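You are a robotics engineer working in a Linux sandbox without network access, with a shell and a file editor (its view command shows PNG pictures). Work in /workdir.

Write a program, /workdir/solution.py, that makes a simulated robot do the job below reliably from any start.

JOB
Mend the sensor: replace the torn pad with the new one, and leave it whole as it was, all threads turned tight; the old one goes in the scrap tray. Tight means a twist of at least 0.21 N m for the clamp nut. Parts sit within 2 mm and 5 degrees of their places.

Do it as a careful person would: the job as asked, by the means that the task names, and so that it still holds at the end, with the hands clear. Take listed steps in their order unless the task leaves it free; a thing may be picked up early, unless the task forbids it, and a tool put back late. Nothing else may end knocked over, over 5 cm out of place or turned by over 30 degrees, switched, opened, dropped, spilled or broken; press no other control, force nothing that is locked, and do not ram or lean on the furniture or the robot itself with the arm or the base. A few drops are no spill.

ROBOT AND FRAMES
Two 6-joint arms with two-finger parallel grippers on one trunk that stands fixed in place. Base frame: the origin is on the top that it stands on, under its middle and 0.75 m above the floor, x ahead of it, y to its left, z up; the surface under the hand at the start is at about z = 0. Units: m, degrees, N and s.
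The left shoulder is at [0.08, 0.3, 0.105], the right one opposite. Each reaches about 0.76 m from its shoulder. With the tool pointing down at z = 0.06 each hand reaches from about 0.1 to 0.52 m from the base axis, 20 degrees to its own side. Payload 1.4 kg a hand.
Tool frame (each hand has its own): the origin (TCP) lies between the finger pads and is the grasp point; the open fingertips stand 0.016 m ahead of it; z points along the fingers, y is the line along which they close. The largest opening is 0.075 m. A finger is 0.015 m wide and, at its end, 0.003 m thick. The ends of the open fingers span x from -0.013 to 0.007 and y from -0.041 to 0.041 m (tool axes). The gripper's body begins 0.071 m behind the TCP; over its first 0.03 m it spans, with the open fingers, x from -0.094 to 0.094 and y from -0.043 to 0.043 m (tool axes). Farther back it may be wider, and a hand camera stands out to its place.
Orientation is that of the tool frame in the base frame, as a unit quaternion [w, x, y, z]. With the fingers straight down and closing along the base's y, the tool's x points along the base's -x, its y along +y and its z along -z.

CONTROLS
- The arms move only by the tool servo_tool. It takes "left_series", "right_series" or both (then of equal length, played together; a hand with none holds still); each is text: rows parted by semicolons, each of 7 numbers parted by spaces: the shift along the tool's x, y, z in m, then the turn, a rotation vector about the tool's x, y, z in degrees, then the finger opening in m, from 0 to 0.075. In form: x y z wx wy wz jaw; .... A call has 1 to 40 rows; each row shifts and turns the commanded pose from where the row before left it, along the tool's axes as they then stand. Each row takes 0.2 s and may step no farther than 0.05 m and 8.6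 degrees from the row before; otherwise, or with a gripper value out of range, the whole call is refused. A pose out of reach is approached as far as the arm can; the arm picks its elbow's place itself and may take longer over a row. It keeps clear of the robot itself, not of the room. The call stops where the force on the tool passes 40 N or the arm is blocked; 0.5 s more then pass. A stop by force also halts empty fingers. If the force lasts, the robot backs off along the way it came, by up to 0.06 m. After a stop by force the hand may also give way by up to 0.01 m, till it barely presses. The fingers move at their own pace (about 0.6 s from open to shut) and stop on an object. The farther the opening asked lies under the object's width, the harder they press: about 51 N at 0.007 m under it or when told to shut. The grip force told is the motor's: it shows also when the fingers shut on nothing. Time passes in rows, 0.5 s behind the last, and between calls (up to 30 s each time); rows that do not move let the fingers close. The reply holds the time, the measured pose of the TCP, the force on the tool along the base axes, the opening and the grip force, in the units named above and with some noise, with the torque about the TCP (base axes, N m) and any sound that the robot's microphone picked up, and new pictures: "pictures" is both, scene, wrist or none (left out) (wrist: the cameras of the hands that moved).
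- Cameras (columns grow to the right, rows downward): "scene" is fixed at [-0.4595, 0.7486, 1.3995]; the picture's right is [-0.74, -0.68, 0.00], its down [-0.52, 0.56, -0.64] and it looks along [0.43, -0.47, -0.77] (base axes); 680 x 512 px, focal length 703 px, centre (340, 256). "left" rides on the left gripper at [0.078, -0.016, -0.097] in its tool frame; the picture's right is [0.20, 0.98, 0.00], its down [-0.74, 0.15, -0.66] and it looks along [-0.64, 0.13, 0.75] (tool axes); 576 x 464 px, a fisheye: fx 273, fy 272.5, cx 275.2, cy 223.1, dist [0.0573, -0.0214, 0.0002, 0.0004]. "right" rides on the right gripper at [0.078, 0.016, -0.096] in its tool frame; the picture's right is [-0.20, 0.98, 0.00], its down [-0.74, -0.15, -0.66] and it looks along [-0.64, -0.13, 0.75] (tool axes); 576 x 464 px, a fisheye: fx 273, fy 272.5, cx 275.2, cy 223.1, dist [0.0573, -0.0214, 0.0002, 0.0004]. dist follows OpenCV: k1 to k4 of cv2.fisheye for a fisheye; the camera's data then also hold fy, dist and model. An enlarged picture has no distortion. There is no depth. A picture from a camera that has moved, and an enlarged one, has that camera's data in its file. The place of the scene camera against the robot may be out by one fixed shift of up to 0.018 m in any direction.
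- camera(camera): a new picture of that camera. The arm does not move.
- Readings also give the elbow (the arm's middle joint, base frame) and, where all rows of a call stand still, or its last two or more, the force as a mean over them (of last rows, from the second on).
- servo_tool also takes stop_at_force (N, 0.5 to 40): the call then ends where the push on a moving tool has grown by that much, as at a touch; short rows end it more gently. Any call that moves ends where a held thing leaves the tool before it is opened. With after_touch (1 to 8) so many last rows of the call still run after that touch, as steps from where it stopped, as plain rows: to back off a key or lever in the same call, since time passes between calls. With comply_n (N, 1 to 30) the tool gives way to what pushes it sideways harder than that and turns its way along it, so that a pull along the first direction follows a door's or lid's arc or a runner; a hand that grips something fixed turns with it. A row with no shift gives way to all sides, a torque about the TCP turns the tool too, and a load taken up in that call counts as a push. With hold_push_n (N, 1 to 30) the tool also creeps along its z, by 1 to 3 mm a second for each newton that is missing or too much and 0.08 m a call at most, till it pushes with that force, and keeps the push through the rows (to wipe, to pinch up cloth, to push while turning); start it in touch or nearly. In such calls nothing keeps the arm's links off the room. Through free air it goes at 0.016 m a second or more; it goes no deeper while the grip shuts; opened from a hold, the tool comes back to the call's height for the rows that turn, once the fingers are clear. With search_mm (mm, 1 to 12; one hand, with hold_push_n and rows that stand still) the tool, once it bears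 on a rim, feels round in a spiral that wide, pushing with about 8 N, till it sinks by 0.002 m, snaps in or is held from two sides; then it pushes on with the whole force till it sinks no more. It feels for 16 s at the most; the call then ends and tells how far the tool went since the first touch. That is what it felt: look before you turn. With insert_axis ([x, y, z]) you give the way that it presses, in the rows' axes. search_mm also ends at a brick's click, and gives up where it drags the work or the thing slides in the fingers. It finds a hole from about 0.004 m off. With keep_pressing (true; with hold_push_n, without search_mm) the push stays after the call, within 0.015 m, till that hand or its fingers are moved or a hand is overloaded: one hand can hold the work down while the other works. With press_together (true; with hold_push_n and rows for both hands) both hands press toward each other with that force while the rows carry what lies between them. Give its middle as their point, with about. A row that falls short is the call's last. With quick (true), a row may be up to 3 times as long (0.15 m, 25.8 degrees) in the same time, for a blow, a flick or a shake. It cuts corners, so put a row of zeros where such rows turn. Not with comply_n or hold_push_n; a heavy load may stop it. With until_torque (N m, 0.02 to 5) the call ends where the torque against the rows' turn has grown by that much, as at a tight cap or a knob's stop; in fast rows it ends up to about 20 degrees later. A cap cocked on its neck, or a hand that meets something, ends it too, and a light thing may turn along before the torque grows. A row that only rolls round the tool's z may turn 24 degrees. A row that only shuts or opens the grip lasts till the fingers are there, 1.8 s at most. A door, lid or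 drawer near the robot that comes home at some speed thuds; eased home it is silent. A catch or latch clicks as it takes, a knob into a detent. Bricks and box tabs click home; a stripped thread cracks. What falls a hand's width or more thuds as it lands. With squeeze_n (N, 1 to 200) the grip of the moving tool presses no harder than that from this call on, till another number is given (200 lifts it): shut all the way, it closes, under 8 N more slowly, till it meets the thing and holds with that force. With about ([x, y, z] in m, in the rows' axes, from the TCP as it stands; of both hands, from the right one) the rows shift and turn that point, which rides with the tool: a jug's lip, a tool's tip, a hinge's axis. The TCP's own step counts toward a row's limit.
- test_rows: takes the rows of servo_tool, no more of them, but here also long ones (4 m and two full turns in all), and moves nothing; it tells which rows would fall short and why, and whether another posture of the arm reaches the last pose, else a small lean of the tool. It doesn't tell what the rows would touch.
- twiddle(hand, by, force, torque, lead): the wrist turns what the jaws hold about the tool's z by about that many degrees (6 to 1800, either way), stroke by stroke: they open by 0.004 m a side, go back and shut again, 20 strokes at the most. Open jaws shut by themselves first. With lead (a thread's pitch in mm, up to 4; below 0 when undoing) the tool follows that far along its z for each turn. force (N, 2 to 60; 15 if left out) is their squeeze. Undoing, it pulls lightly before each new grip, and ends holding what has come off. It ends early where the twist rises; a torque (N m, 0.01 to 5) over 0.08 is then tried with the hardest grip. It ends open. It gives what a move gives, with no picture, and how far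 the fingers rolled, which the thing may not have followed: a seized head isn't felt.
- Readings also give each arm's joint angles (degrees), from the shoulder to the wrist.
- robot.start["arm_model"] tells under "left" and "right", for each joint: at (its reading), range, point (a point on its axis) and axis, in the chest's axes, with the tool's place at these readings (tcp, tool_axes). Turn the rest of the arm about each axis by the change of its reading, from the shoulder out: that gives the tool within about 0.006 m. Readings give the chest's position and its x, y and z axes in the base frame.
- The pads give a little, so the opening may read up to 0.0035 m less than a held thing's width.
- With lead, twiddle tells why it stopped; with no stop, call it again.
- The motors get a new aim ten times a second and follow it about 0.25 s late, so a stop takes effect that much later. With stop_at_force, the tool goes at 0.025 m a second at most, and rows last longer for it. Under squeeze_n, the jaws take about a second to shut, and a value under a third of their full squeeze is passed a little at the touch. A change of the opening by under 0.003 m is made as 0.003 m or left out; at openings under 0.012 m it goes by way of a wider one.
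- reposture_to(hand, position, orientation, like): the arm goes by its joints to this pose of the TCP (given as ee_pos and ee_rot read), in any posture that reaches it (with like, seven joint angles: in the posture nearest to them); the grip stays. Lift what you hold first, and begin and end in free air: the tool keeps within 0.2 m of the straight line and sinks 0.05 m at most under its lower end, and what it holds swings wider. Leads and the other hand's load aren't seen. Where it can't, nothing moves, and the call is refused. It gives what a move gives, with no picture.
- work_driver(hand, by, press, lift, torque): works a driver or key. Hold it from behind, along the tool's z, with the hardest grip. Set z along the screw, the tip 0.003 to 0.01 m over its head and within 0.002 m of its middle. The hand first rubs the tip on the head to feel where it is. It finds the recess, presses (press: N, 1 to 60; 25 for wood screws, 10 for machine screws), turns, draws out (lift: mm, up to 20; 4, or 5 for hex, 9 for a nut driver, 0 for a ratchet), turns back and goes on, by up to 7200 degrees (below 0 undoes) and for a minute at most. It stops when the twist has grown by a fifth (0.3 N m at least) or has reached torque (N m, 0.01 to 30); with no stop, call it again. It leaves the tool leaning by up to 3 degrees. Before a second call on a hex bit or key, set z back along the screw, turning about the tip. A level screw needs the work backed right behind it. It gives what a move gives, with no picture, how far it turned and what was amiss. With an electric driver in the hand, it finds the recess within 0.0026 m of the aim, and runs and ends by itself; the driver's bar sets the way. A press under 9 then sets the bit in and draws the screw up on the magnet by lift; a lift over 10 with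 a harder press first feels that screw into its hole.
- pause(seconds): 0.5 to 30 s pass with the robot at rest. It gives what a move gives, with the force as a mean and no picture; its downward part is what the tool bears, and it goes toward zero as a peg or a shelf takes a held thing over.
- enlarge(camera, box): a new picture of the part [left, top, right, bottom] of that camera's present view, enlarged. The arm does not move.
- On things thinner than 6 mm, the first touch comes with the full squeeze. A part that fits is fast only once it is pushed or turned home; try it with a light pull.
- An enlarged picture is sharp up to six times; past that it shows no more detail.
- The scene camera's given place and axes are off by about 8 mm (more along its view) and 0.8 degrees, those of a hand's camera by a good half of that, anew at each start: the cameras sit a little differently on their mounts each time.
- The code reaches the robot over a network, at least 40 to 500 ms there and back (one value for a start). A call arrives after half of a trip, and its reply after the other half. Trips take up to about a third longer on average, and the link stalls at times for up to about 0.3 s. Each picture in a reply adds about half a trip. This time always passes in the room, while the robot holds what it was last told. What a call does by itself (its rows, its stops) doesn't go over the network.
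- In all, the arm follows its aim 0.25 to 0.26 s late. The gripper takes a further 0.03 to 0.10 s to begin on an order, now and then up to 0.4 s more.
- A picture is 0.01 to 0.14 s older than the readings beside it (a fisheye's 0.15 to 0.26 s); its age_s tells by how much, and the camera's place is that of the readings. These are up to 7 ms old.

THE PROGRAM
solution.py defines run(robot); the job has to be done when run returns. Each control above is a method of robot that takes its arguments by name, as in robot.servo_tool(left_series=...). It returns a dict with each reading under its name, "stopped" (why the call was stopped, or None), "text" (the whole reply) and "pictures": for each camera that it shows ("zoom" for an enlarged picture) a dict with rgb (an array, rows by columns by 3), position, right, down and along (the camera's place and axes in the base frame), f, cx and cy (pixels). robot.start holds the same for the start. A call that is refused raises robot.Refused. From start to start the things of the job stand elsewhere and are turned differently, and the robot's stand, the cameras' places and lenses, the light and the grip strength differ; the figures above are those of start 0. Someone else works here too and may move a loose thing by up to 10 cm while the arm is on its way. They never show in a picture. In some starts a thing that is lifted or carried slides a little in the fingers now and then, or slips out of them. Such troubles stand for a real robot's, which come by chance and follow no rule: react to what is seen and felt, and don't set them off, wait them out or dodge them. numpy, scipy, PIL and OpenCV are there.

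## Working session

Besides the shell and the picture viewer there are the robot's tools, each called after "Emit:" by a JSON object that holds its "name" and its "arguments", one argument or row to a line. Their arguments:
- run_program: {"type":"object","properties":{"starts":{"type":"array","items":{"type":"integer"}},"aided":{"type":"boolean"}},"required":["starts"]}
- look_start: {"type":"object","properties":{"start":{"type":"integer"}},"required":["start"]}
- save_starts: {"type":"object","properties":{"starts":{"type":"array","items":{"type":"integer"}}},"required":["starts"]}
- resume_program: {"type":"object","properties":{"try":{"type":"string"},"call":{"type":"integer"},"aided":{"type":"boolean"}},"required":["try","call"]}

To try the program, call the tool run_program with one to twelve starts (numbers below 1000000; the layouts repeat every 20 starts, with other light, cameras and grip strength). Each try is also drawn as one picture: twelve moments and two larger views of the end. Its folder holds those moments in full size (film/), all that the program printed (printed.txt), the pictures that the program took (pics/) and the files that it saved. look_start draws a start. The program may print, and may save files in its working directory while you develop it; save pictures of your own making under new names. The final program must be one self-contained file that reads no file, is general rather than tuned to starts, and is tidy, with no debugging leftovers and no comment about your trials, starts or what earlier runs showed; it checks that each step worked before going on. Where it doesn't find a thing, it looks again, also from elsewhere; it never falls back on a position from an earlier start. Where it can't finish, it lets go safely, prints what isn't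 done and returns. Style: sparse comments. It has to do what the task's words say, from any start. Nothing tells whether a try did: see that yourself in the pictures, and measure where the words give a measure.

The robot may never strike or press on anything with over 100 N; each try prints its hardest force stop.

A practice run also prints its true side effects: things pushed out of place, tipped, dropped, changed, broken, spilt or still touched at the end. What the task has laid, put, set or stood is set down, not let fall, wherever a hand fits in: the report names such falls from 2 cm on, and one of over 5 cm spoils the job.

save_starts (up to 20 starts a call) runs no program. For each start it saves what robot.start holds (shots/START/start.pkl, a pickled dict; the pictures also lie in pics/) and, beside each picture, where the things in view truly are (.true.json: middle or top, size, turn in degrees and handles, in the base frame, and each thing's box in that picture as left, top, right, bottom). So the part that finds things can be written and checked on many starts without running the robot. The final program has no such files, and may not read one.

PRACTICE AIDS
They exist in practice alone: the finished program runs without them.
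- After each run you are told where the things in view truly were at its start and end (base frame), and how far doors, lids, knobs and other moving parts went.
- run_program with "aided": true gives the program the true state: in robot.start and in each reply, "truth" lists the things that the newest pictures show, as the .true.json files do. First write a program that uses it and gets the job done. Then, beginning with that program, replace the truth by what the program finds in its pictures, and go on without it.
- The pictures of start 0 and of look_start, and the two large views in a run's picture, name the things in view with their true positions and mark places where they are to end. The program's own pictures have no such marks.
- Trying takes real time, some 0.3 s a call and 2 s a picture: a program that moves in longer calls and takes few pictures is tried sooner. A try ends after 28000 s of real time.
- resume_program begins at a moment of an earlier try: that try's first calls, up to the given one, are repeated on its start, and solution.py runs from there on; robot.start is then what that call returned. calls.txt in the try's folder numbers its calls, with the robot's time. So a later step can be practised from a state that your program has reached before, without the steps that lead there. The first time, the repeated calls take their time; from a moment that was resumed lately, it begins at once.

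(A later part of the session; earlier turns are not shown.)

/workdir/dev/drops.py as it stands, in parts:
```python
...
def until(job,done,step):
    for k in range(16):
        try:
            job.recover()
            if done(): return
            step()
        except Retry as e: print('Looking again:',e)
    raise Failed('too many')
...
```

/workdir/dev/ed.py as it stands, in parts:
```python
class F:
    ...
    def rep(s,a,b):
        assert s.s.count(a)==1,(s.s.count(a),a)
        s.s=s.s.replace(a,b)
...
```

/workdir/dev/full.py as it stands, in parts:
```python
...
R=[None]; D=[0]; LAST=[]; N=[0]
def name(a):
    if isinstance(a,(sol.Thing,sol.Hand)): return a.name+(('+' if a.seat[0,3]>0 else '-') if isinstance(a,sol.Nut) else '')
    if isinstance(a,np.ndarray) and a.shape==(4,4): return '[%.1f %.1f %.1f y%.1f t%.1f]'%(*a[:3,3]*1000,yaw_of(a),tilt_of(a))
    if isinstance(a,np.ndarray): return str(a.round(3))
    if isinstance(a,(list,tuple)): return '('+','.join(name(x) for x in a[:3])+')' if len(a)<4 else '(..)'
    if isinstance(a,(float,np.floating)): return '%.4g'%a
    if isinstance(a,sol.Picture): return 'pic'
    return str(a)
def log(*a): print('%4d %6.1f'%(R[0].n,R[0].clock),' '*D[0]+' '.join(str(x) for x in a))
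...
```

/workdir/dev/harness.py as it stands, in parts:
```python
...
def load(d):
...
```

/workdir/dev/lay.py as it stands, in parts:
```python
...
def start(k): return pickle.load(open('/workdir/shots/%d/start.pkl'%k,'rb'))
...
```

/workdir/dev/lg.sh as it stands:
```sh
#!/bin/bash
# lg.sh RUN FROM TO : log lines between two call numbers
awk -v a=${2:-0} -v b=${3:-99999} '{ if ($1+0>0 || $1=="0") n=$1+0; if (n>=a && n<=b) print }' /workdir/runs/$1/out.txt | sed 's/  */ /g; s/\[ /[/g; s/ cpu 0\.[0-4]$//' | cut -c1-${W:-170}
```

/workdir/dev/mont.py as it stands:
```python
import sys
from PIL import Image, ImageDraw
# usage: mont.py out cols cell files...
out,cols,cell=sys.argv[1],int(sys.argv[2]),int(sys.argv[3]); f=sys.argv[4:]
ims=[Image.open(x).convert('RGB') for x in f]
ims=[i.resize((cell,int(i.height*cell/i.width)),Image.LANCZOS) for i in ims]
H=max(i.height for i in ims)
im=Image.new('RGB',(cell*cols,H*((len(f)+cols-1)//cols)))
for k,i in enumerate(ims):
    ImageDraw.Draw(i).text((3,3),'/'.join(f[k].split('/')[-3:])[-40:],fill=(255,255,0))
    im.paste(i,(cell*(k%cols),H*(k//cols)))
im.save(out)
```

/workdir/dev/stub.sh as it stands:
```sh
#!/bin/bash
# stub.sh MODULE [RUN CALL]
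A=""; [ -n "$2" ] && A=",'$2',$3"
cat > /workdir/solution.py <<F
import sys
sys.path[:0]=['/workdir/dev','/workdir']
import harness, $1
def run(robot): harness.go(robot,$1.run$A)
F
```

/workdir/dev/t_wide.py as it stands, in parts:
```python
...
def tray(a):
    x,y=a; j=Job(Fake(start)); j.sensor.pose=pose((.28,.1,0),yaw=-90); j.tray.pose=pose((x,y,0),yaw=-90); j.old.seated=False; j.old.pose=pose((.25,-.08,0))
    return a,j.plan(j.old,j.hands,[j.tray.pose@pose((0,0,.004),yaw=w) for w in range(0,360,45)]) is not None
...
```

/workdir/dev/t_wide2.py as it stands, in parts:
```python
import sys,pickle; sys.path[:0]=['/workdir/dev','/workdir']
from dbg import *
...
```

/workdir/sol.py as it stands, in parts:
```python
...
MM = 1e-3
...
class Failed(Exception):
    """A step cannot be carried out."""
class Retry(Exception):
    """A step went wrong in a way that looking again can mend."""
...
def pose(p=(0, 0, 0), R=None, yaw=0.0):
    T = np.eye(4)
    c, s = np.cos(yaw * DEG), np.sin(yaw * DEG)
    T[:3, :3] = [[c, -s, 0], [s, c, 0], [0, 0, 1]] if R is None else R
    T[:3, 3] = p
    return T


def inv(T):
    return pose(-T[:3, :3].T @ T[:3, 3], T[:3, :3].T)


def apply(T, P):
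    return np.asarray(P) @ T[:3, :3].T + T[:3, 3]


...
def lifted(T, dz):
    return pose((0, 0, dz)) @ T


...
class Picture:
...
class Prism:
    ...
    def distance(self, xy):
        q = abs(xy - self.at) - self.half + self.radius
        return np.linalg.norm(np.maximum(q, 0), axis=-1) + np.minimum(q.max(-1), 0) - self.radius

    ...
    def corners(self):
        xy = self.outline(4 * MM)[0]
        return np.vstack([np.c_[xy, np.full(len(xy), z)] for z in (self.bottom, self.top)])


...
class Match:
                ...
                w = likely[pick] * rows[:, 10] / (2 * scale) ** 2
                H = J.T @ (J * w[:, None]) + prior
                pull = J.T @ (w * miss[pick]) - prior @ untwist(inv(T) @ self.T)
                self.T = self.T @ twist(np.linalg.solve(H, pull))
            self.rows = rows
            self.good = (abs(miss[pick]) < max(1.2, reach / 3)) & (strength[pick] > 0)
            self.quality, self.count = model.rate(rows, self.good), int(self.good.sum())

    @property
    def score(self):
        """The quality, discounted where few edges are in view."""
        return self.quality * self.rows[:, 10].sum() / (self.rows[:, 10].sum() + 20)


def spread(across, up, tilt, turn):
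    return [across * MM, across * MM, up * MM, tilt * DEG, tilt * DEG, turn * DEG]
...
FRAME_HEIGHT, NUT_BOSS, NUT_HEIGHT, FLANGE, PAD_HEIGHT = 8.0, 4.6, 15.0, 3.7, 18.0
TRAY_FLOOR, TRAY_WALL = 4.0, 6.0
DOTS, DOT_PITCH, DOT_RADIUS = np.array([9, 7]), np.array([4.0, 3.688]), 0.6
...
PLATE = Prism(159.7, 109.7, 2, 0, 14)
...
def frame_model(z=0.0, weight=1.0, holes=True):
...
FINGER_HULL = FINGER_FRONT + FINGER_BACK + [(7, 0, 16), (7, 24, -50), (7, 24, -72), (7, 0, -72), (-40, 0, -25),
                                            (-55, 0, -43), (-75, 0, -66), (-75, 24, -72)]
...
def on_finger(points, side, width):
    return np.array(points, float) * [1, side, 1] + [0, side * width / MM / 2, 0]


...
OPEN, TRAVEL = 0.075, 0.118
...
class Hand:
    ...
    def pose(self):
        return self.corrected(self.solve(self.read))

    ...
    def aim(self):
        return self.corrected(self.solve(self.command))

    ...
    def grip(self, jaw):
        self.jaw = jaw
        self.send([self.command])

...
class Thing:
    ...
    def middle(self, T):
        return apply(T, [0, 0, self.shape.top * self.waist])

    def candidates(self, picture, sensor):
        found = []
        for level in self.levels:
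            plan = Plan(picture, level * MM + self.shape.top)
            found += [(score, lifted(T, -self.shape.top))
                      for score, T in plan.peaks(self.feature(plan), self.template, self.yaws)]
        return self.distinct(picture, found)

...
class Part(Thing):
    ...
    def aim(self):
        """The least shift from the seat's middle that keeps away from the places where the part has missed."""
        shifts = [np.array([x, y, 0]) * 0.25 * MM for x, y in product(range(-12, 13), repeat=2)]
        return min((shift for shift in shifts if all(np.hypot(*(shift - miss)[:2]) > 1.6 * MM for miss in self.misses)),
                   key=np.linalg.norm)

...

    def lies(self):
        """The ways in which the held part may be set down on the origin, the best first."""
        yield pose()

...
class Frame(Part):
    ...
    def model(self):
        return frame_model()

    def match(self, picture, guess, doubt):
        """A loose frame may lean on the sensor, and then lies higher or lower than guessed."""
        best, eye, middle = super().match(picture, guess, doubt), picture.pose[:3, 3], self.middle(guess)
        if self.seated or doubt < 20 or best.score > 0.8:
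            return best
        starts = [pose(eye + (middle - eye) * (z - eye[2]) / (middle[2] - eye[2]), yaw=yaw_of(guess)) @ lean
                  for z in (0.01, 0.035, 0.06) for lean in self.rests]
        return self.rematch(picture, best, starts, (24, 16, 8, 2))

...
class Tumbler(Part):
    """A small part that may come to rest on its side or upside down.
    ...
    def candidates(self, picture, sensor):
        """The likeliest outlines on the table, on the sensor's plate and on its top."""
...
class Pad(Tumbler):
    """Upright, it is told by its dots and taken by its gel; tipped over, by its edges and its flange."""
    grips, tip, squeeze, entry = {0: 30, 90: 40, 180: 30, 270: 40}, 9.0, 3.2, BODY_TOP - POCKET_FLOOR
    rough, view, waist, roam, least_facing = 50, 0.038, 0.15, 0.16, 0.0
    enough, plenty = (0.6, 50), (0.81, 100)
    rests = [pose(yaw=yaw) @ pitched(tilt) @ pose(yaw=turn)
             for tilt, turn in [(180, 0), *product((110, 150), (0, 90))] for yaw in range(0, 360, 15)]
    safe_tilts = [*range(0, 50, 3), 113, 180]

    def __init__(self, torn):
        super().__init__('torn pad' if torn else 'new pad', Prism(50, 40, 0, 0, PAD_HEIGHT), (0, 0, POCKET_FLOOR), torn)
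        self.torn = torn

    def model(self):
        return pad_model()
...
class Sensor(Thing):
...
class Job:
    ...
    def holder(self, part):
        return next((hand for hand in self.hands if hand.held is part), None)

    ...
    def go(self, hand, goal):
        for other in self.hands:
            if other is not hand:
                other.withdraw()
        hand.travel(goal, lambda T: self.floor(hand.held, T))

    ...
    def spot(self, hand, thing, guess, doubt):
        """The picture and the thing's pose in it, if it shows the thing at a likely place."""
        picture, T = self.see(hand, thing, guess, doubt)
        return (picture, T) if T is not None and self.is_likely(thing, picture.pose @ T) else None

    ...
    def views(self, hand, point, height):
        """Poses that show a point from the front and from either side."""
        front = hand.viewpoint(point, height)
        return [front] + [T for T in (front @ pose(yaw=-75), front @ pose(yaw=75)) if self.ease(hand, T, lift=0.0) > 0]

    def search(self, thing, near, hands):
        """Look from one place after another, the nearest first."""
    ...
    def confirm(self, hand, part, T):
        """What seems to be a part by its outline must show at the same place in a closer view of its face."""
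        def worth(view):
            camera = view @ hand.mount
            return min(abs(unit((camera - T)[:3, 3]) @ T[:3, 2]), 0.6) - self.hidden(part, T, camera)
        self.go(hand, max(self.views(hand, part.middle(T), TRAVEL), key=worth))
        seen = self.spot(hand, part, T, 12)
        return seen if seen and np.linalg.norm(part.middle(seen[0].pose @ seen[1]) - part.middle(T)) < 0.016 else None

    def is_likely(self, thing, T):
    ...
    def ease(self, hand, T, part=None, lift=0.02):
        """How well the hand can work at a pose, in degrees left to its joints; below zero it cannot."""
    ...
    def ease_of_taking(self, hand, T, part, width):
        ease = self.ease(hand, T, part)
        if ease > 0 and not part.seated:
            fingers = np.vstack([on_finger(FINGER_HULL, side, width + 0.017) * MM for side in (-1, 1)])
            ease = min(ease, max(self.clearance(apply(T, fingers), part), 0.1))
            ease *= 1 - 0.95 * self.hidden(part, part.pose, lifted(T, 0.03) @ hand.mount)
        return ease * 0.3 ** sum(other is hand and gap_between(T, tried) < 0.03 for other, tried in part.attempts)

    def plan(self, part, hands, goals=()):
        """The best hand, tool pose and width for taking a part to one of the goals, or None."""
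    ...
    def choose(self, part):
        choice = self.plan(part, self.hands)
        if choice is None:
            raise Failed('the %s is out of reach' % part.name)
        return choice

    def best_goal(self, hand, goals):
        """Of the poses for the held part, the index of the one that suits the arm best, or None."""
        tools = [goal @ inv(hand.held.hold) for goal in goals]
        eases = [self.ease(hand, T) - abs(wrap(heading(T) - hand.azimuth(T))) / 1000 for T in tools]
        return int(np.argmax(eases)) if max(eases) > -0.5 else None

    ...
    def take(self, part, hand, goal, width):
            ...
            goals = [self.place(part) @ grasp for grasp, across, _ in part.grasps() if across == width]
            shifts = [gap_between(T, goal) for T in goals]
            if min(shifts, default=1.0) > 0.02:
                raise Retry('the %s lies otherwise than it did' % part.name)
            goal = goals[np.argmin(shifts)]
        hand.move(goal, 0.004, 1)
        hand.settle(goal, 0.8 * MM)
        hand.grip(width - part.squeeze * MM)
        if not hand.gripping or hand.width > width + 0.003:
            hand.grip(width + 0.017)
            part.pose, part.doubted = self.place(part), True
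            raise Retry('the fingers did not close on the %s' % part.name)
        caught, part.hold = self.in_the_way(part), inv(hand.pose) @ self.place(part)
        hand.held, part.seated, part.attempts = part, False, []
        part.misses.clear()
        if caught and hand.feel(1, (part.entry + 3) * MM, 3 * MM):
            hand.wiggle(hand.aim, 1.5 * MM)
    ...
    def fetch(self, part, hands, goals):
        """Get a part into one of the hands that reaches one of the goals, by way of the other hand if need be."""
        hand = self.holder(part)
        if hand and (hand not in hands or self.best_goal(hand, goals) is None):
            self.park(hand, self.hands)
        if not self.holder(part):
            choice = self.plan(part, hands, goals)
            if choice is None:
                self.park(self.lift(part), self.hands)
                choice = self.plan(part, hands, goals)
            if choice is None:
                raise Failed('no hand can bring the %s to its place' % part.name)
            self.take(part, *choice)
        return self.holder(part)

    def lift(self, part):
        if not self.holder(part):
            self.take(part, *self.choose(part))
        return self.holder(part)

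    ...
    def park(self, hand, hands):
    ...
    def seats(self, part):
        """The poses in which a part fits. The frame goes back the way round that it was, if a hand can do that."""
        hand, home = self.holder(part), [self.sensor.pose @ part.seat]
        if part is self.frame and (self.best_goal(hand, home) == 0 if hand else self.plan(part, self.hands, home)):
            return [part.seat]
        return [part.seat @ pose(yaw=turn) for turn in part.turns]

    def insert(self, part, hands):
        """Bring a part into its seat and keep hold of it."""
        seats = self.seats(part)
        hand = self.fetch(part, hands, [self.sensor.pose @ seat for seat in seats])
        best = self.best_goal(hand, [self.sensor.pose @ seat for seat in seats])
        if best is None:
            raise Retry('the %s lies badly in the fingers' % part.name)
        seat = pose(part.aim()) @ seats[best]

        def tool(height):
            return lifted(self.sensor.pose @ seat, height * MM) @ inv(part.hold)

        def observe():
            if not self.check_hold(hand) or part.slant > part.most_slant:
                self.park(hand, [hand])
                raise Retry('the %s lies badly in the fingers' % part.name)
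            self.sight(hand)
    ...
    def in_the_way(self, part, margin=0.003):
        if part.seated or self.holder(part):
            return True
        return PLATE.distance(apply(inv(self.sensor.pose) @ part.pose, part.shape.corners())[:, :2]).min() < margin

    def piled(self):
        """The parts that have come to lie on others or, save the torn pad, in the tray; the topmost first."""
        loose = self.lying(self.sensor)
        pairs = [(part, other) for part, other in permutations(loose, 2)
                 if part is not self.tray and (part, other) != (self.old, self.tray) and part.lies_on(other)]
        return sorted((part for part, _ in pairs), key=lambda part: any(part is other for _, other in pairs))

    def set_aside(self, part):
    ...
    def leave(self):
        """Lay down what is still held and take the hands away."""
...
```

```bash
cd /workdir; W=140 dev/lg.sh 034_start135 380 420 | head -40; echo; W=140 dev/lg.sh 034_start126 450 480 | head -24; ls runs/034_start135/pics | grep -v zoom | grep png | sort -n | tail -22 | tr '\n' ' ';  ls runs/034_start126/pics | grep -v zoom | grep png | sort -n | tail -22 | tr '\n' ' '
```

```text
 380 729.7 settle [140.2 -121.2 32.8 y-100.3 t179.5] 0.0008 -> at [140.9 -121.3 32.7 y173.2 t0.6] lag [0.2 0.2 0.3 0.2 -0.5 0.4] w 46.4 F [-
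 381 730.9 grip 26.8 at [140.6 -121.0 32.7 y173.4 t0.7] lag [0.6 -0.1 0.3 0.1 -0.4 0.2] w 28.4 F [0. -1.1 0.6] M [-0.03 0.04 -0.03]
 381 730.9 park right (right)
 381 730.9 set_down right (0.3135,-0.3645,0)
 381 730.9 === DROP torn pad on edge [292.2 -53.1 84.0 y9.5 t0.0]
 387 745.1 TRUTH [('torn pad', [0.248, -0.117, 0.017], 110), ('scrap tray', [0.325, -0.217, 0.013], 0)]
Looking again: the torn pad slipped out of the fingers
 387 745.1 find torn pad [0.29 -0.05]
 391 748.9 see r torn pad 50 NONE
 392 748.9 see r torn pad 50 NONE
 393 748.9 see r torn pad 50 NONE
 394 748.9 see r torn pad 50 NONE
 395 748.9 see r torn pad 50 NONE
 396 748.9 see r torn pad 50 NONE
 397 748.9 see r torn pad 50 q 0.97 n 159 innov [-0.6 -1.9 0.3 0.3 -0.1 0.4] [242.1 -120.0 17.5 y125.9 t109.9]
 399 784.0 see r torn pad 12 q 0.79 n 107 NONE cpu 9.9
 400 784.0 see r torn pad 50 q 0.64 n 78 NONE cpu 9.5
 401 784.0 see r torn pad 50 q 0.67 n 112 NONE cpu 11.0
 402 784.0 see r torn pad 50 q 0.59 n 55 NONE cpu 7.3
 405 826.2 see r torn pad 50 NONE
 406 826.2 see r torn pad 50 NONE
 407 826.2 see r torn pad 50 NONE
 408 826.2 see r torn pad 50 NONE
 409 826.2 see r torn pad 50 NONE
 410 826.2 see r torn pad 50 NONE
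 411 826.2 see r torn pad 50 q 0.68 n 71 NONE cpu 7.5
 412 826.2 see r torn pad 50 q 0.34 n 67 NONE cpu 10.7
 413 826.2 see r torn pad 50 q 0.41 n 68 NONE cpu 10.0
 414 826.2 see r torn pad 50 q 0.37 n 78 NONE cpu 10.9
 417 904.7 see r torn pad 50 NONE
 418 904.7 see r torn pad 50 NONE
 419 904.7 see r torn pad 50 NONE
 420 904.7 see r torn pad 50 NONE

 452 893.1 feel 1 0.0075 0.003 -> False at [270.0 -41.9 46.1 y146.5 t33.9] lag [-1.6 0.1 2.7 0.9 0.8 -0.9] w 29.0 F [0.3 -0.3 -3.4] M [0.04 
 452 893.1 === DROP torn pad on edge [273.2 -146.7 84.0 y-70.6 t0.0]
 458 908.0 TRUTH [('torn pad', [0.22, -0.186, 0.021], 79), ('scrap tray', [0.292, -0.318, 0.013], 0)]
Looking again: the torn pad slipped out of the fingers
 458 908.0 find torn pad [0.27 -0.15]
 462 913.8 see r torn pad 50 NONE
 463 913.8 see r torn pad 50 NONE
 464 913.8 see r torn pad 50 NONE
 465 913.8 see r torn pad 50 NONE
 466 913.8 see r torn pad 50 NONE
 467 913.8 see r torn pad 50 NONE
 468 913.8 see r torn pad 50 q 0.70 n 89 NONE cpu 10.0
 469 913.8 see r torn pad 50 q 0.77 n 90 NONE cpu 9.9
 470 913.8 see r torn pad 50 q 0.71 n 79 NONE cpu 8.9
 471 913.8 see r torn pad 50 q 0.74 n 89 NONE cpu 11.4
 474 990.5 see r torn pad 50 NONE
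 475 990.5 see r torn pad 50 NONE
 476 990.5 see r torn pad 50 NONE
 477 990.5 see r torn pad 50 NONE
 478 990.5 see r torn pad 50 NONE
 479 990.5 see r torn pad 50 NONE
 480 990.5 see r torn pad 50 q 0.71 n 96 NONE cpu 10.1
360_right.png 413_scene.png 416_right.png 419_right.png 435_scene.png 438_right.png 453_right.png 467_right.png 482_right.png 497_right.png 514_right.png 527_right.png 541_left.png 556_left.png 570_right.png 583_right.png 599_left.png 611_left.png 625_right.png 633_right.png 642_left.png 650_left.png 462_right.png 465_right.png 481_scene.png 484_right.png 507_scene.png 510_right.png 523_right.png 536_right.png 551_right.png 566_right.png 580_left.png 593_left.png 607_right.png 620_right.png 636_left.png 649_left.png 663_right.png 675_right.png 689_left.png 697_left.png 705_left.png 713_left.png 
```

```bash
cd /workdir; a=runs/034_start135; b=runs/034_start126; ls $a/pics | sort -n | awk -F_ '$1>=413 && $1<=440' | grep png | tr '\n' ' '; python dev/mont.py pics/m.png 4 330 $a/s0397.jpg $a/s0399.jpg $a/pics/419_right.png $a/pics/438_right.png $b/pics/484_right.png $b/pics/510_right.png $b/s0468.jpg $b/s0469.jpg $b/s0470.jpg $b/s0471.jpg $b/s0480.jpg $b/pics/523_right.png
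```

```text
413_scene.png 416_right.png 417_zoom.png 419_right.png 422_zoom.png 424_zoom.png 435_scene.png 438_right.png 439_zoom.png 440_zoom.png 
```

View /workdir/pics/m.png

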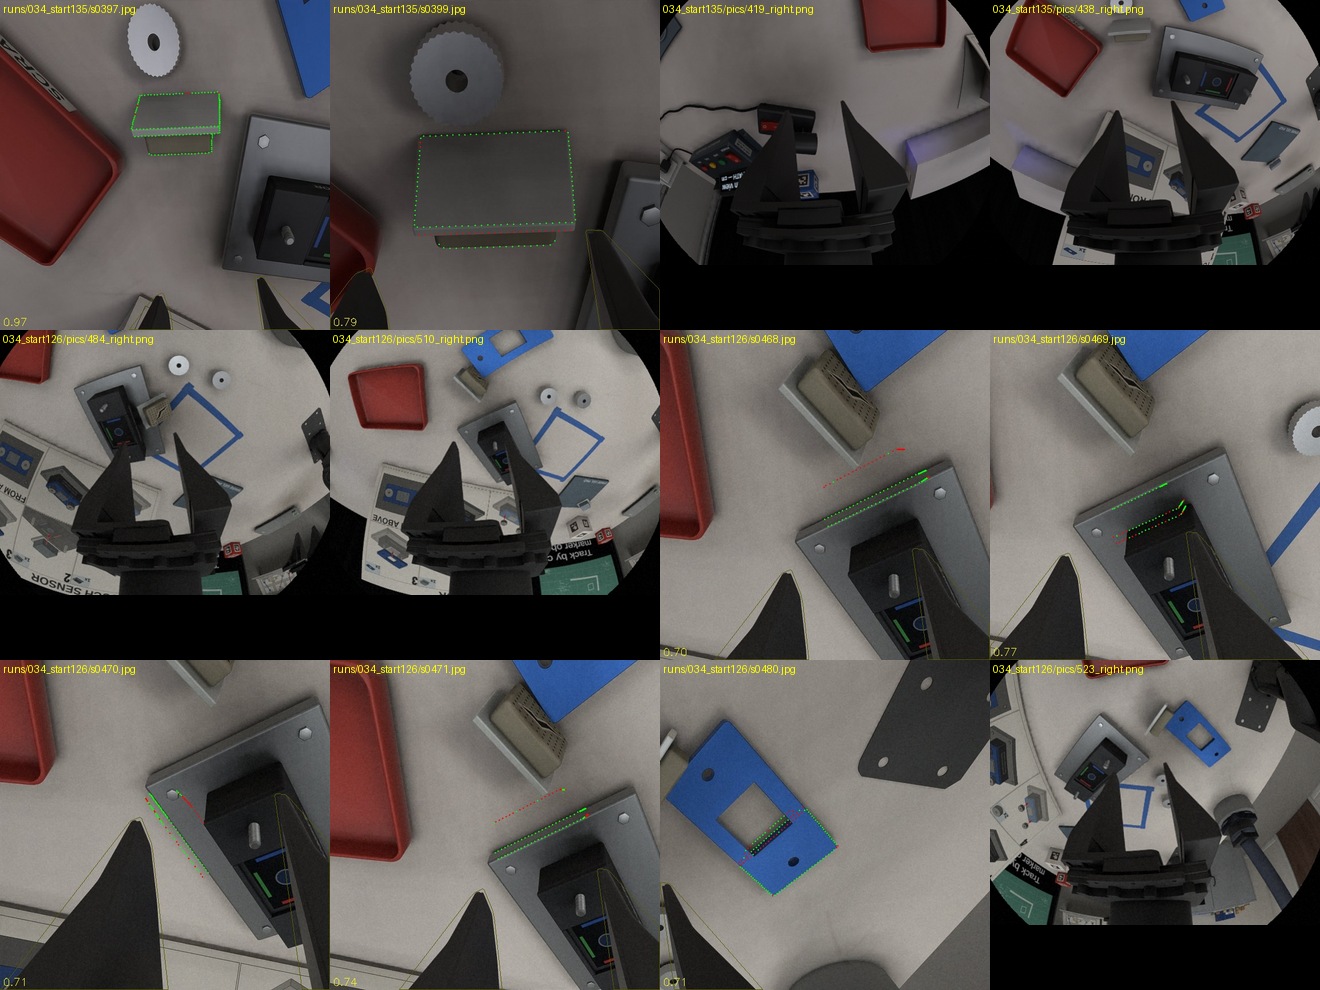

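```bash
cd /workdir; for r in $(ls runs | cut -c1-3 | uniq); do n=$(ls -d runs/${r}_* | wc -l); drops=$(cat runs/${r}_*/out.txt 2>/dev/null | grep -c "=== DROP"); [ $drops -gt 0 ] && continue; echo -n "$r n=$n: "; cat runs/${r}_*/out.txt runs/${r}_*/printed.txt 2>/dev/null | grep -o "the [a-z ]* slipped" | sort | uniq -c | tr '\n' ';'; echo; done 2>/dev/null | tail -22; W=150 dev/lg.sh 034_start129 261 300 | grep -v "see r sensor" | head -40
```

```text
004 n=2: 
005 n=1: 
006 n=1: 
007 n=1: 
008 n=1: 
009 n=1: 
010 n=1: 
011 n=1: 
012 n=1: 
013 n=2:       1 the clamp frame slipped;
014 n=4:       1 the clamp frame slipped;
015 n=1: 
016 n=1: 
017 n=6:       1 the clamp frame slipped;
018 n=12:       4 the clamp frame slipped;      4 the clamp nut slipped;
022 n=12:       1 the clamp nut slipped;
023 n=12:       2 the clamp frame slipped;      1 the clamp nut slipped;
024 n=1:       1 the clamp nut slipped;
026 n=12:       1 the clamp frame slipped;
029 n=12:       2 the clamp frame slipped;      4 the clamp nut slipped;
032 n=8: 
033 n=12:       2 the clamp frame slipped;      3 the clamp nut slipped;      1 the torn pad slipped;
 261 564.0 feel 1 0.02 0.003 -> False at [209.1 -20.2 88.1 y48.8 t0.4] lag [-0.6 -2.7 2.6 -0.2 -0. -0.4] w 53.5 F [0.5 -0.4 -3.5] M [0.06 0.03 0.05]
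 261 564.0 park right (right)
 261 564.0 set_down right (0.3,-0.1755,0)
 261 564.0 === DROP clamp frame on tray [270.3 -417.0 42.0 y-101.5 t0.0]
Looking again: the clamp frame slipped out of the fingers
 263 571.0 find clamp frame [0.26 -0.33]
 267 576.6 see r clamp frame 22 q 0.97 n 292 innov [2.5 2.2 8.6 -0.4 0.6 -1.7] [251.2 -307.3 23.6 y124.3 t0.8]
 267 576.6 set_aside clamp frame
 267 576.6 plan clamp frame (left,right) -> (right,[251.0 -307.2 41.1 y16.6 t179.2],0.054) 
 267 576.6 find_room right (right) clamp frame
 269 583.2 plan clamp frame (left,right) -> (right,[251.0 -307.2 41.1 y16.6 t179.2],0.054) 
 269 583.2 take clamp frame right [251.0 -307.2 41.1 y16.6 t179.2] 0.054
 272 590.9 see r clamp frame 8 q 0.97 n 238 innov [0.1 1.6 0. -1.1 0.7 -0.1] [252.4 -306.4 23.6 y-55.8 t0.6]
 274 593.8 see r clamp frame 8 q 0.98 n 241 innov [-0.6 -0.1 -0.1 -0.4 -0. 0.2] [251.9 -306.0 23.6 y-55.6 t1.0]
 281 605.0 settle [252.2 -305.9 41.0 y123.0 t179.0] 0.0008 -> at [251.5 -305.3 41.3 y-55.5 t1.1] lag [-0.6 -2.2 0.2 -0.2 0.2 -0.3] w 71.5 F [-2.6 0.3 
 282 606.5 grip 50.0 at [251.7 -306.7 41.3 y-56.0 t1.0] lag [-0.8 -0.8 0.2 -0.3 0.2 0.2] w 53.5 F [-3.4 1.9 0.4] M [-0.02 -0.06 -0.02]
 282 606.5 park right (right)
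 282 606.5 set_down right (0.3,-0.171,0)
Looking again: the clamp frame slipped out of the fingers
 284 622.2 find clamp frame [0.28 -0.23]
 288 626.9 see r clamp frame 22 q 1.00 n 245 innov [-1.5 0.1 -1.4 0.8 -0.1 -2.7] [276.5 -254.6 -1.4 y171.3 t0.8]
 288 626.9 scrap torn pad
 288 626.9 plan torn pad (left,right) (..) -> (right,[208.6 -22.9 68.0 y0.0 t180.0],0.03) 
 288 626.9 take torn pad right [208.6 -22.9 68.0 y0.0 t180.0] 0.03
 292 635.2 see r torn pad 8 innov [0. 0.1 0.6 -0. 0.1 -0. ] [208.5 -22.9 43.6 y48.6 t0.1]
 292 635.2 inspect right torn pad 1.5 -> True 
 295 638.7 see r torn pad 8 innov [0.1 -0. 0.3 -0. 0.1 -0. ] [208.6 -22.9 43.3 y48.5 t0.1]
 295 638.7 inspect right torn pad 1.5 -> True 
```

```bash
cd /workdir; grep -E "grip 50|grip 24|take |see . scrap|Looking|DROP|find " runs/034_start129/out.txt | sed 's/  */ /g; s/lag \[[^]]*\]//; s/ M \[.*//' | awk '$1>340 || $1=="Looking"' | cut -c1-130 | head -32; echo; grep -E "grip 50|grip 24|take |see . scrap|Looking|DROP|find |TRUTH" runs/034_start132/out.txt | sed 's/  */ /g; s/lag \[[^]]*\]//; s/ M \[.*//' | cut -c1-130 | head -60
```

```text
Looking again: the clamp frame slipped out of the fingers
Looking again: the clamp frame slipped out of the fingers
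Looking again: the torn pad slipped out of the fingers
Looking again: the torn pad slipped out of the fingers
 344 748.5 take torn pad right [148.1 -155.8 22.9 y84.2 t179.0] 0.05
 355 772.6 see r scrap tray 8 innov [ 0.7 -1. 0. 0. -0. -0. ] [252.3 -357.0 0.0 y84.0 t0.0] cpu 0.6
 376 823.8 see r scrap tray 8 innov [ 1.3 -0.2 0. 0. 0. -0. ] [252.6 -355.8 0.0 y84.0 t0.0] cpu 0.6
 377 823.8 take clamp nut- left [365.2 153.6 14.9 y-121.9 t179.1] 0.0275
 388 853.7 grip 24.0 at [363.0 155.3 15.6 y-89.9 t1.2]  w 27.0 F [-0.2 0.2 -0.1]
 388 853.7 take new pad left [268.5 137.0 19.5 y-71.3 t179.6] 0.03
Looking again: the clamp nut slipped out of the fingers
 389 867.5 find clamp nut- [0.36 0.15]
 396 890.8 take new pad left [268.5 137.0 19.5 y18.7 t179.6] 0.04
 437 949.9 take clamp frame right [276.5 -254.3 16.1 y161.4 t179.2] 0.054
 448 983.5 grip 50.0 at [275.2 -256.5 17.9 y-8.7 t1.1]  w 56.3 F [1.2 0.4 9.4]
Looking again: the clamp frame does not go in
Looking again: the clamp frame does not go in
 565 1140.2 take clamp nut- left [363.2 154.5 15.4 y-35.9 t178.7] 0.0275
 580 1173.7 grip 24.0 at [368.2 156.0 16.7 y-90.0 t0.8]  w 27.0 F [ 2.4 -2.4 1.1]
Looking again: the clamp nut does not go in
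 730 1450.2 take clamp nut+ left [371.9 218.4 16.0 y-51.0 t178.9] 0.0275
 739 1470.4 grip 24.0 at [377.2 220.4 14.8 y-90.2 t1.1]  w 26.8 F [-5.1 0.9 0.2]
 861 1717.2 see r scrap tray 8 NONE cpu 0.6
 862 1717.2 see r scrap tray 20 NONE cpu 0.5
Looking again: the scrap tray is not where it was
 862 1717.2 find scrap tray [ 0.25 -0.36]
 865 1722.0 see r scrap tray 22 innov [13.5 6. 0. -0. 0. 84. ] [290.1 -104.9 0.0 y126.0 t0.0] cpu 0.6
 865 1722.0 take torn pad right [251.1 -356.1 26.4 y-29.4 t179.0] 0.05
Looking again: the torn pad is not where it was
 869 1729.4 find torn pad [ 0.25 -0.36]

 19 47.0 find scrap tray [ 0.33 -0.3 ]
 22 51.1 see r scrap tray 22 innov [ 1.8 -2.8 0. 0. 0. 0. ] [307.9 -286.9 0.0 y84.0 t0.0] cpu 0.5
 22 51.1 find new pad [0.33 0.3 ]
 112 255.7 === DROP clamp nut on tray [291.5 -232.9 42.0 y-82.7 t0.0]
 118 273.1 TRUTH [('clamp nut', [0.141, 0.003, 0.063], 0), ('clamp nut', [0.293, -0.229, 0.012], 0), ('scrap tray', [0.315, -0.282
Looking again: the clamp nut slipped out of the fingers
 118 273.1 find clamp nut- [ 0.29 -0.23]
 126 298.8 take clamp nut- right [288.8 -235.6 23.9 y-110.9 t179.2] 0.0275
 136 321.0 grip 24.0 at [287.8 -234.1 22.3 y-0.2 t0.8]  w 30.0 F [-1.5 -0.5 -0.6]
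 355 690.3 take clamp frame right [162.6 -36.3 65.0 y0.0 t180.0] 0.054
 370 715.9 grip 50.0 at [162.5 -37.7 64.5 y119.2 t0.2]  w 53.6 F [1.3 4.9 0.8]
 378 727.9 === DROP clamp frame on tray [342.7 -293.6 42.0 y-49.7 t0.0]
 384 743.5 TRUTH [('clamp frame', [0.353, -0.29, 0.019], 13), ('scrap tray', [0.333, -0.171, 0.013], 0)]
Looking again: the clamp frame slipped out of the fingers
 384 743.5 find clamp frame [ 0.34 -0.29]
 390 760.2 take clamp frame right [354.4 -308.9 27.5 y24.4 t177.5] 0.054
 399 776.9 grip 50.0 at [354.7 -307.0 25.2 y-48.7 t2.6]  w 53.6 F [-0.7 -0.3 -0.2]
 418 806.4 take torn pad right [162.6 -36.3 68.0 y0.0 t180.0] 0.03
 434 836.0 === DROP torn pad on frame [224.7 -481.2 42.0 y63.7 t0.0]
 439 848.1 TRUTH [('torn pad', [0.234, -0.474, 0.017], 0)]
Looking again: the torn pad slipped out of the fingers
 439 848.1 find torn pad [ 0.22 -0.48]
 445 861.9 take torn pad right [220.7 -481.0 32.9 y169.3 t177.8] 0.03
 455 882.6 === DROP torn pad on edge [162.9 -131.6 84.0 y160.9 t0.0]
 460 894.6 TRUTH [('torn pad', [0.165, -0.128, 0.024], 0), ('scrap tray', [0.333, -0.171, 0.013], 0)]
Looking again: the torn pad slipped out of the fingers
 460 894.6 find torn pad [ 0.16 -0.13]
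 466 900.2 take torn pad right [162.1 -128.1 40.7 y116.4 t179.5] 0.04
 479 922.3 === DROP torn pad on edge [190.0 32.3 84.0 y-93.9 t0.0]
 484 933.4 TRUTH [('torn pad', [0.198, 0.025, 0.022], 30), ('scrap tray', [0.333, -0.171, 0.013], 0)]
Looking again: the torn pad slipped out of the fingers
 484 933.4 find torn pad [0.19 0.03]
 491 949.4 take torn pad right [206.1 23.6 38.5 y-123.9 t151.9] 0.03
 509 991.8 see r scrap tray 8 innov [ 99.5 -22.5 0. -0. 0. -60. ] [340.7 -190.3 0.0 y24.0 t0.0] cpu 0.6
Looking again: the tray has been moved
 512 997.1 see r scrap tray 8 innov [-2.7 19.5 -0. -0. 0. 90. ] [330.3 -173.6 -0.0 y114.0 t0.0] cpu 0.7
 534 1029.8 see r scrap tray 8 innov [-2.2 1. 0. 0. -0. 6. ] [330.3 -176.0 0.0 y120.0 t0.0] cpu 0.6
 537 1034.5 take clamp nut- right [278.8 -142.7 22.6 y-33.7 t179.4] 0.0275
 545 1053.6 grip 24.0 at [278.2 -142.4 21.0 y29.5 t0.8]  w 29.5 F [1.7 3. 3.9]
 563 1081.0 take clamp nut+ right [244.2 77.7 13.5 y68.9 t179.4] 0.0275
 577 1110.8 grip 24.0 at [247.6 77.3 18.3 y119.8 t0.9]  w 27.0 F [1.5 7.8 0.5]
 577 1110.8 === DROP clamp nut on frame [225.3 -473.4 42.0 y-51.9 t0.0]
 583 1126.9 TRUTH [('clamp nut', [0.236, -0.471, 0.016], 0), ('clamp nut', [0.204, -0.183, 0.012], 0), ('scrap tray', [0.254, -0.2
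Looking again: the clamp nut slipped out of the fingers
 583 1126.9 find clamp nut+ [ 0.23 -0.47]
 590 1155.2 take clamp nut+ right [222.4 -476.0 27.1 y106.0 t178.9] 0.0275
 600 1174.4 grip 24.0 at [224.3 -474.1 26.1 y-79.0 t1.8]  w 27.0 F [ 2.3 -2.8 -0.9]
 620 1208.0 take new pad left [274.0 303.0 25.0 y86.3 t166.2] 0.03
 658 1267.6 take clamp frame right [207.4 -459.9 16.3 y149.6 t177.8] 0.054
 669 1291.1 grip 50.0 at [207.6 -457.2 15.3 y-60.5 t1.6]  w 53.6 F [-1.4 1.7 0. ]
 705 1340.8 take clamp nut- right [198.4 -185.2 22.6 y34.3 t179.7] 0.0275
 714 1364.3 grip 24.0 at [199.5 -185.5 22.0 y30.8 t1.3]  w 29.5 F [-1.3 -2.4 4. ]
Looking again: the clamp nut does not go in
Looking again: the clamp nut does not go in
Looking again: the clamp nut does not go in
Looking again: the clamp nut does not go in
Looking again: the clamp nut does not go in
Looking again: the clamp nut does not go in
Looking again: the clamp nut does not go in
Looking again: the clamp nut does not go in
```

```bash
cd /workdir; python - <<'E'
import re,glob,collections,numpy as np
S=collections.defaultdict(list)
for f in sorted(glob.glob('runs/0[23]*/out.txt')):
    w=None
    for l in open(f):
        m=re.search(r'take (clamp \w+|\w+ pad)\S* \w+ \[.*t([\d.]+)\] ([\d.]+)',l)
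        if m: w=(m[1],float(m[3]),float(m[2])<160)
        m=re.search(r'grip [\d.]+ at .* w ([\d.]+)',l)
        if m and w: S[w].append((round(float(m[1])-w[1]*1000,1),f[5:17])); w=None
for k in sorted(S):
    v=sorted(S[k]); print(k,len(v),'min',v[0][0],'med',v[len(v)//2][0],'top',[x[0] for x in v[-7:]],v[-1][1])
E
grep -n "^FINGER" -A2 src/30_models.py; sed -n '/^def on_finger/,/^$/p' src/30_models.py
```

```text
('clamp frame', 0.054, False) 76 min -0.7 med -0.4 top [-0.4, -0.3, -0.3, -0.3, -0.3, -0.2, 2.3] 034_start129
('clamp frame', 0.054, True) 4 min -0.5 med -0.4 top [-0.5, -0.5, -0.4, -0.4] 025_start55/
('clamp nut', 0.0275, False) 143 min -1.2 med -0.6 top [-0.2, -0.2, -0.2, -0.2, 2.0, 2.0, 2.5] 034_start132
('clamp nut', 0.0275, True) 79 min -1.2 med -0.8 top [-0.4, -0.4, -0.4, -0.3, -0.3, -0.3, -0.2] 034_start126
('new pad', 0.03, False) 41 min -1.7 med -1.3 top [-1.2, -1.2, -1.2, -1.1, -1.1, -1.1, -1.0] 023_start50/
('new pad', 0.03, True) 4 min -1.4 med -1.3 top [-1.4, -1.3, -1.3, -1.2] 028_start55/
('new pad', 0.04, False) 14 min -2.0 med -1.5 top [-1.5, -1.5, -1.4, -1.4, -1.4, -1.4, -1.2] 028_start55/
('new pad', 0.04, True) 5 min -1.7 med -1.3 top [-1.7, -1.4, -1.3, -1.3, -1.2] 027_start55/
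('new pad', 0.05, False) 2 min -1.7 med -1.6 top [-1.7, -1.6] 027_start55/
('new pad', 0.05, True) 15 min -1.7 med -1.5 top [-1.4, -1.4, -1.4, -1.4, -1.4, -1.4, -1.3] 027_start55/
('torn pad', 0.03, False) 39 min -1.7 med -1.3 top [-1.2, -1.2, -1.2, -1.1, -1.1, -1.0, -1.0] 034_start126
('torn pad', 0.03, True) 5 min -1.9 med -1.3 top [-1.9, -1.4, -1.3, -1.3, -1.0] 034_start126
('torn pad', 0.04, False) 3 min -1.5 med -1.3 top [-1.5, -1.3, -1.3] 034_start130
('torn pad', 0.04, True) 1 min -1.3 med -1.3 top [-1.3] 025_start46/
('torn pad', 0.05, False) 1 min -1.8 med -1.8 top [-1.8] 034_start129
58:FINGER_FRONT = [(7, 2.6, 14.8), (7, 3.3, 13), (7, 3.9, 10.2), (7, 4.5, 7.2), (7, 5.3, 2.2), (7, 6.35, -3),
59-                (7, 7.25, -8), (7, 8.2, -12.8), (7, 9.95, -17.2), (7, 13.1, -25.2), (7, 16.2, -32.5)]
60:FINGER_BACK = [(5.9, 0.2, 15.6), (4.3, 0.2, 16), (-3.1, 0.2, 16), (-6.3, 0.2, 14), (-8.6, 0.2, 11.1),
61-               (-13.5, 0.15, 5.4), (-18.3, 0.3, 0), (-23.1, 0.6, -5.4), (-27.8, 0.95, -10.9)]
62:FINGER_HULL = FINGER_FRONT + FINGER_BACK + [(7, 0, 16), (7, 24, -50), (7, 24, -72), (7, 0, -72), (-40, 0, -25),
63-                                            (-55, 0, -43), (-75, 0, -66), (-75, 24, -72)]
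64-GRIPPER_HULL = [(x, y, z) for x in (-94, 8) for y in (-60, 60) for z in (-60, -140)]
def on_finger(points, side, width):
    return np.array(points, float) * [1, side, 1] + [0, side * width / MM / 2, 0]
```

```bash
cd /workdir; cat > /tmp/e.py <<'E'
import sys; sys.path.insert(0,'/workdir/dev')
from ed import F
with F('30_models.py') as f:
    f.rep('TRAY_FLOOR, TRAY_WALL = 4.0, 6.0','TRAY_FLOOR, TRAY_WALL, FRAME_BAR = 4.0, 3.0, 11.3')
with F('50_things.py') as f:
    f.rep('''    def lies(self):
        """The ways in which the held part may be set down on the origin, the best first."""
''','''    @property
    def centred(self):
        return abs(self.hold[1, 3]) < 0.012

    def lies(self):
        """The ways in which the held part may be set down on the origin, the best first."""
''')
    f.rep('''        return frame_model()

''','''        return frame_model()

    def grasps(self):
        """Where it lies against something, it can be moved by a bar beside its window."""
        for grasp, width, worth in super().grasps():
            yield grasp, width, worth
            for side in (-1, 1) if abs(grasp[0, 3]) < 0.01 and not self.seated else ():
                yield pose((0, side * (width - FRAME_BAR * MM) / 2, 0)) @ grasp, FRAME_BAR * MM, worth / 8

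''')
    f.rep('''product((110, 150), (0, 90))''','''product((75, 110, 150), (0, 90))''')
with F('60_job.py') as f:
    f.rep('''            fingers = np.vstack([on_finger(FINGER_HULL, side, width + 0.017) * MM for side in (-1, 1)])
''','''            fingers = np.vstack([on_finger(FINGER_HULL, side, width + spare * MM) * MM
                                 for side in (-1, 1) for spare in (2, 7, 12, 17)])
''')
    f.rep('hand.width > width + 0.003:','hand.width > width + 0.8 * MM:')
    f.rep('''        """Get a part into one of the hands that reaches one of the goals, by way of the other hand if need be."""
        hand = self.holder(part)
        if hand and (hand not in hands or self.best_goal(hand, goals) is None):
            self.park(hand, self.hands)
        if not self.holder(part):
            choice = self.plan(part, hands, goals)
            if choice is None:
                self.park(self.lift(part), self.hands)
                choice = self.plan(part, hands, goals)
            if choice is None:
                raise Failed('no hand can bring the %s to its place' % part.name)
            self.take(part, *choice)
        return self.holder(part)
''','''        """Get a part squarely into one of the hands that reaches one of the goals, putting it down if need be."""
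        for _ in range(5):
            hand = self.holder(part)
            if hand in hands and self.best_goal(hand, goals) is not None:
                if part.centred:
                    return hand
                self.park(hand, [hand])
            elif hand:
                self.park(hand, self.hands)
            self.take(part, *(self.plan(part, hands, goals) or self.choose(part)))
        raise Failed('no hand can bring the %s to its place' % part.name)
''')
    f.rep('''        best = self.best_goal(hand, [self.sensor.pose @ seat for seat in seats])
        if best is None:
            raise Retry('the %s lies badly in the fingers' % part.name)
        seat = pose(part.aim()) @ seats[best]
''','''        seat = pose(part.aim()) @ seats[self.best_goal(hand, goals)]
''')
    f.rep('''        hand = self.fetch(part, hands, [self.sensor.pose @ seat for seat in seats])
''','''        goals = [self.sensor.pose @ seat for seat in seats]
        hand = self.fetch(part, hands, goals)
''')
    f.rep('''        self.go(hand, max(self.views(hand, part.middle(T), TRAVEL), key=worth))
        seen = self.spot(hand, part, T, 12)
        return seen if seen and np.linalg.norm(part.middle(seen[0].pose @ seen[1]) - part.middle(T)) < 0.016 else None
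''','''        for view in sorted(self.views(hand, part.middle(T), TRAVEL), key=worth, reverse=True)[:2]:
            self.go(hand, view)
            seen = self.spot(hand, part, T, 12)
            if seen and np.linalg.norm(part.middle(seen[0].pose @ seen[1]) - part.middle(T)) < 0.016:
                return seen
        return None
''')
E
python /tmp/e.py; dev/build.sh; awk 'length>120' sol.py
cat > dev/t_pad5.py <<'E'
import sys; sys.path[:0]=['/workdir/dev','/workdir']
import harness, sol, numpy as np, time
from sol import *
import full
from full import name
# offline: replay with the code of the run, then try the new candidates on the picture
import importlib.util, pickle
L=harness.load('/workdir/runs/'+sys.argv[1])
for n in map(int,sys.argv[4:]):
    nm,kw,r=L[n]; data=list(r['pictures'].values())[0]
    pic=Picture(data); pic.pose=pic.given
    pad=Pad(True); pad.seated=False; pad.pose=pose(eval(sys.argv[2])); pad.hold=pose()
    s=Sensor(Frame(),[]); s.pose=pose(eval(sys.argv[3])[:3],yaw=eval(sys.argv[3])[3])
    t=time.process_time()
    print(n,nm,[name(T) for T in Tumbler.candidates(pad,pic,s)],'%.0f s'%(time.process_time()-t))
E
grep -n "survey\|camera" runs/034_start126/calls.txt | awk -F'[: ]' '$2>=458 && $2<=500' | head -5; python dev/t_pad5.py 034_start126 "(0.27,-0.15,0.08)" "(0.319,-0.09,0,-130)" 461 473
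```

```text
458:458 908.1 s camera
461:461 913.9 s camera
473:473 990.6 s camera
485:485 1064.7 s camera
499:499 1124.8 s camera
461 camera ['[231.7 -200.1 15.6 y64.0 t100.7]', '[297.2 -124.9 21.6 y1.9 t171.4]', '[340.3 -81.8 15.5 y35.8 t85.7]', '[303.2 -114.4 33.3 y42.0 t149.5]'] 33 s
473 camera ['[358.3 -48.3 33.8 y88.4 t171.8]', '[336.6 -75.9 19.6 y131.7 t148.6]', '[132.8 -155.7 22.8 y-132.3 t175.0]', '[322.1 -39.0 17.4 y-15.6 t106.4]'] 32 s
```

```bash
cd /workdir; cat > dev/drops5.py <<'E'
"""Dev only: the frame and a nut are let go at the tray's walls again and again."""
import sol, full, numpy as np
from full import log, name
from sol import *
from drops import until
def truth(robot,what):
    r=robot.camera(camera='scene')
    log('TRUTH',[(t['name'][6:],t['centre'],t['tilt']) for t in r.get('truth',[]) if t['name'] in (what,'scrap tray')])
def run(robot):
    full.R[0]=robot; job=Job(robot)
    r=np.random.default_rng(int(abs(robot.start['pictures']['scene']['rgb'].astype(float).sum()))%100000)
    until(job,lambda:job.new.pose is not None,job.prepare)
    for part in (*job.nuts,job.frame): until(job,lambda:not job.in_the_way(part),lambda:job.set_aside(part))
    right=job.hands[1]; nut=min(job.nuts,key=lambda n:n.pose[1,3])
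    for k in range(8):
        part=[job.frame,nut][k%2]; kind=['beside','beside','over','inside'][k%4] if k<6 else 'over'
        goals=[pose((*job.tray.pose[:2,3],0.04),yaw=y) for y in range(0,360,45)]
        try:
            def step():
                if job.piled(): job.set_aside(job.piled()[0])
                else: job.fetch(part,[right],goals)
            until(job,lambda:right.held is part and part.centred and not job.piled(),step)
            for _ in range(20000):
                yaw=r.choice([0,90,180,270])+r.uniform(-3,3) if kind=='beside' else r.uniform(0,360)
                P=pose([r.uniform(-.12,.12),r.uniform(-.12,.12),0],yaw=yaw)
                d=job.tray.shape.distance(apply(P,part.shape.corners())[:,:2])
                if kind=='beside' and not -0.002<d.min()<0.002: continue
                if kind=='inside' and not -0.005<d.max()<0.0: continue
                if kind=='over' and not (d.min()<-0.008 and d.max()>0): continue
                if kind=='beside' and part is job.frame and np.mean(d<0.006)<0.2: continue
                T=lifted(job.tray.pose@P,0.04)@inv(part.hold)
                if job.ease(right,T)>3 and PLATE.distance(apply(inv(job.sensor.pose)@T@part.hold,part.shape.corners())[:,:2]).min()>0.0 and T[0,3]<0.4: break
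            else: log('no place'); continue
            log('=== DROP',part.name,kind,name(T@part.hold))
            try:
                job.go(right,T); right.grip(min(right.width+.015,OPEN))
            except Retry as e: print('dropped:',e)
            robot.pause(seconds=2); truth(robot,part.name); t0=robot.clock
            until(job,lambda:right.held is part and part.centred and not job.piled(),step)
            until(job,lambda:not job.holder(part) and not getattr(part,'tipped',0),lambda:job.set_aside(part))
            log('=== RECOVERED in %.0f s'%(robot.clock-t0)); truth(robot,part.name)
        except Failed as e:
            print('FAILED:',e); truth(robot,part.name); break
    job.leave(); log('END')
E
dev/stub.sh drops5
cat > dev/ov5.sh <<'E'
#!/bin/bash
for d in /workdir/runs/$1_*; do echo "== $(basename $d)"; grep -E "===|Looking|FAILED|Error|Gave|CRASH|mended|While|TRUTH|take .*0.0113" $d/out.txt | sed -E 's/^ *([0-9]+) +[0-9.]+ +/\1 /; s/Looking again: //; s/=== //; s/ is not where it was/ lost/; s/take .*/BAR/; s/\[[-0-9. ]+y[^]]*\]//; s/(the )?clamp //; s/ slipped out of the fingers/ slip/; s/the fingers did not close on/noclose/; s/^[0-9]+ TRUTH.*tray., \[([^]]*), [0-9.]+\].*/tray \1/; s/^[0-9]+ TRUTH.*/-/; s/RECOVERED in/OK/' | cut -c1-90 | uniq -c | sed -E 's/^ +1 //; s/^ +//' | tr '\n' ';'; echo; done
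E
chmod +x dev/ov5.sh
```

```text
(no output)
```

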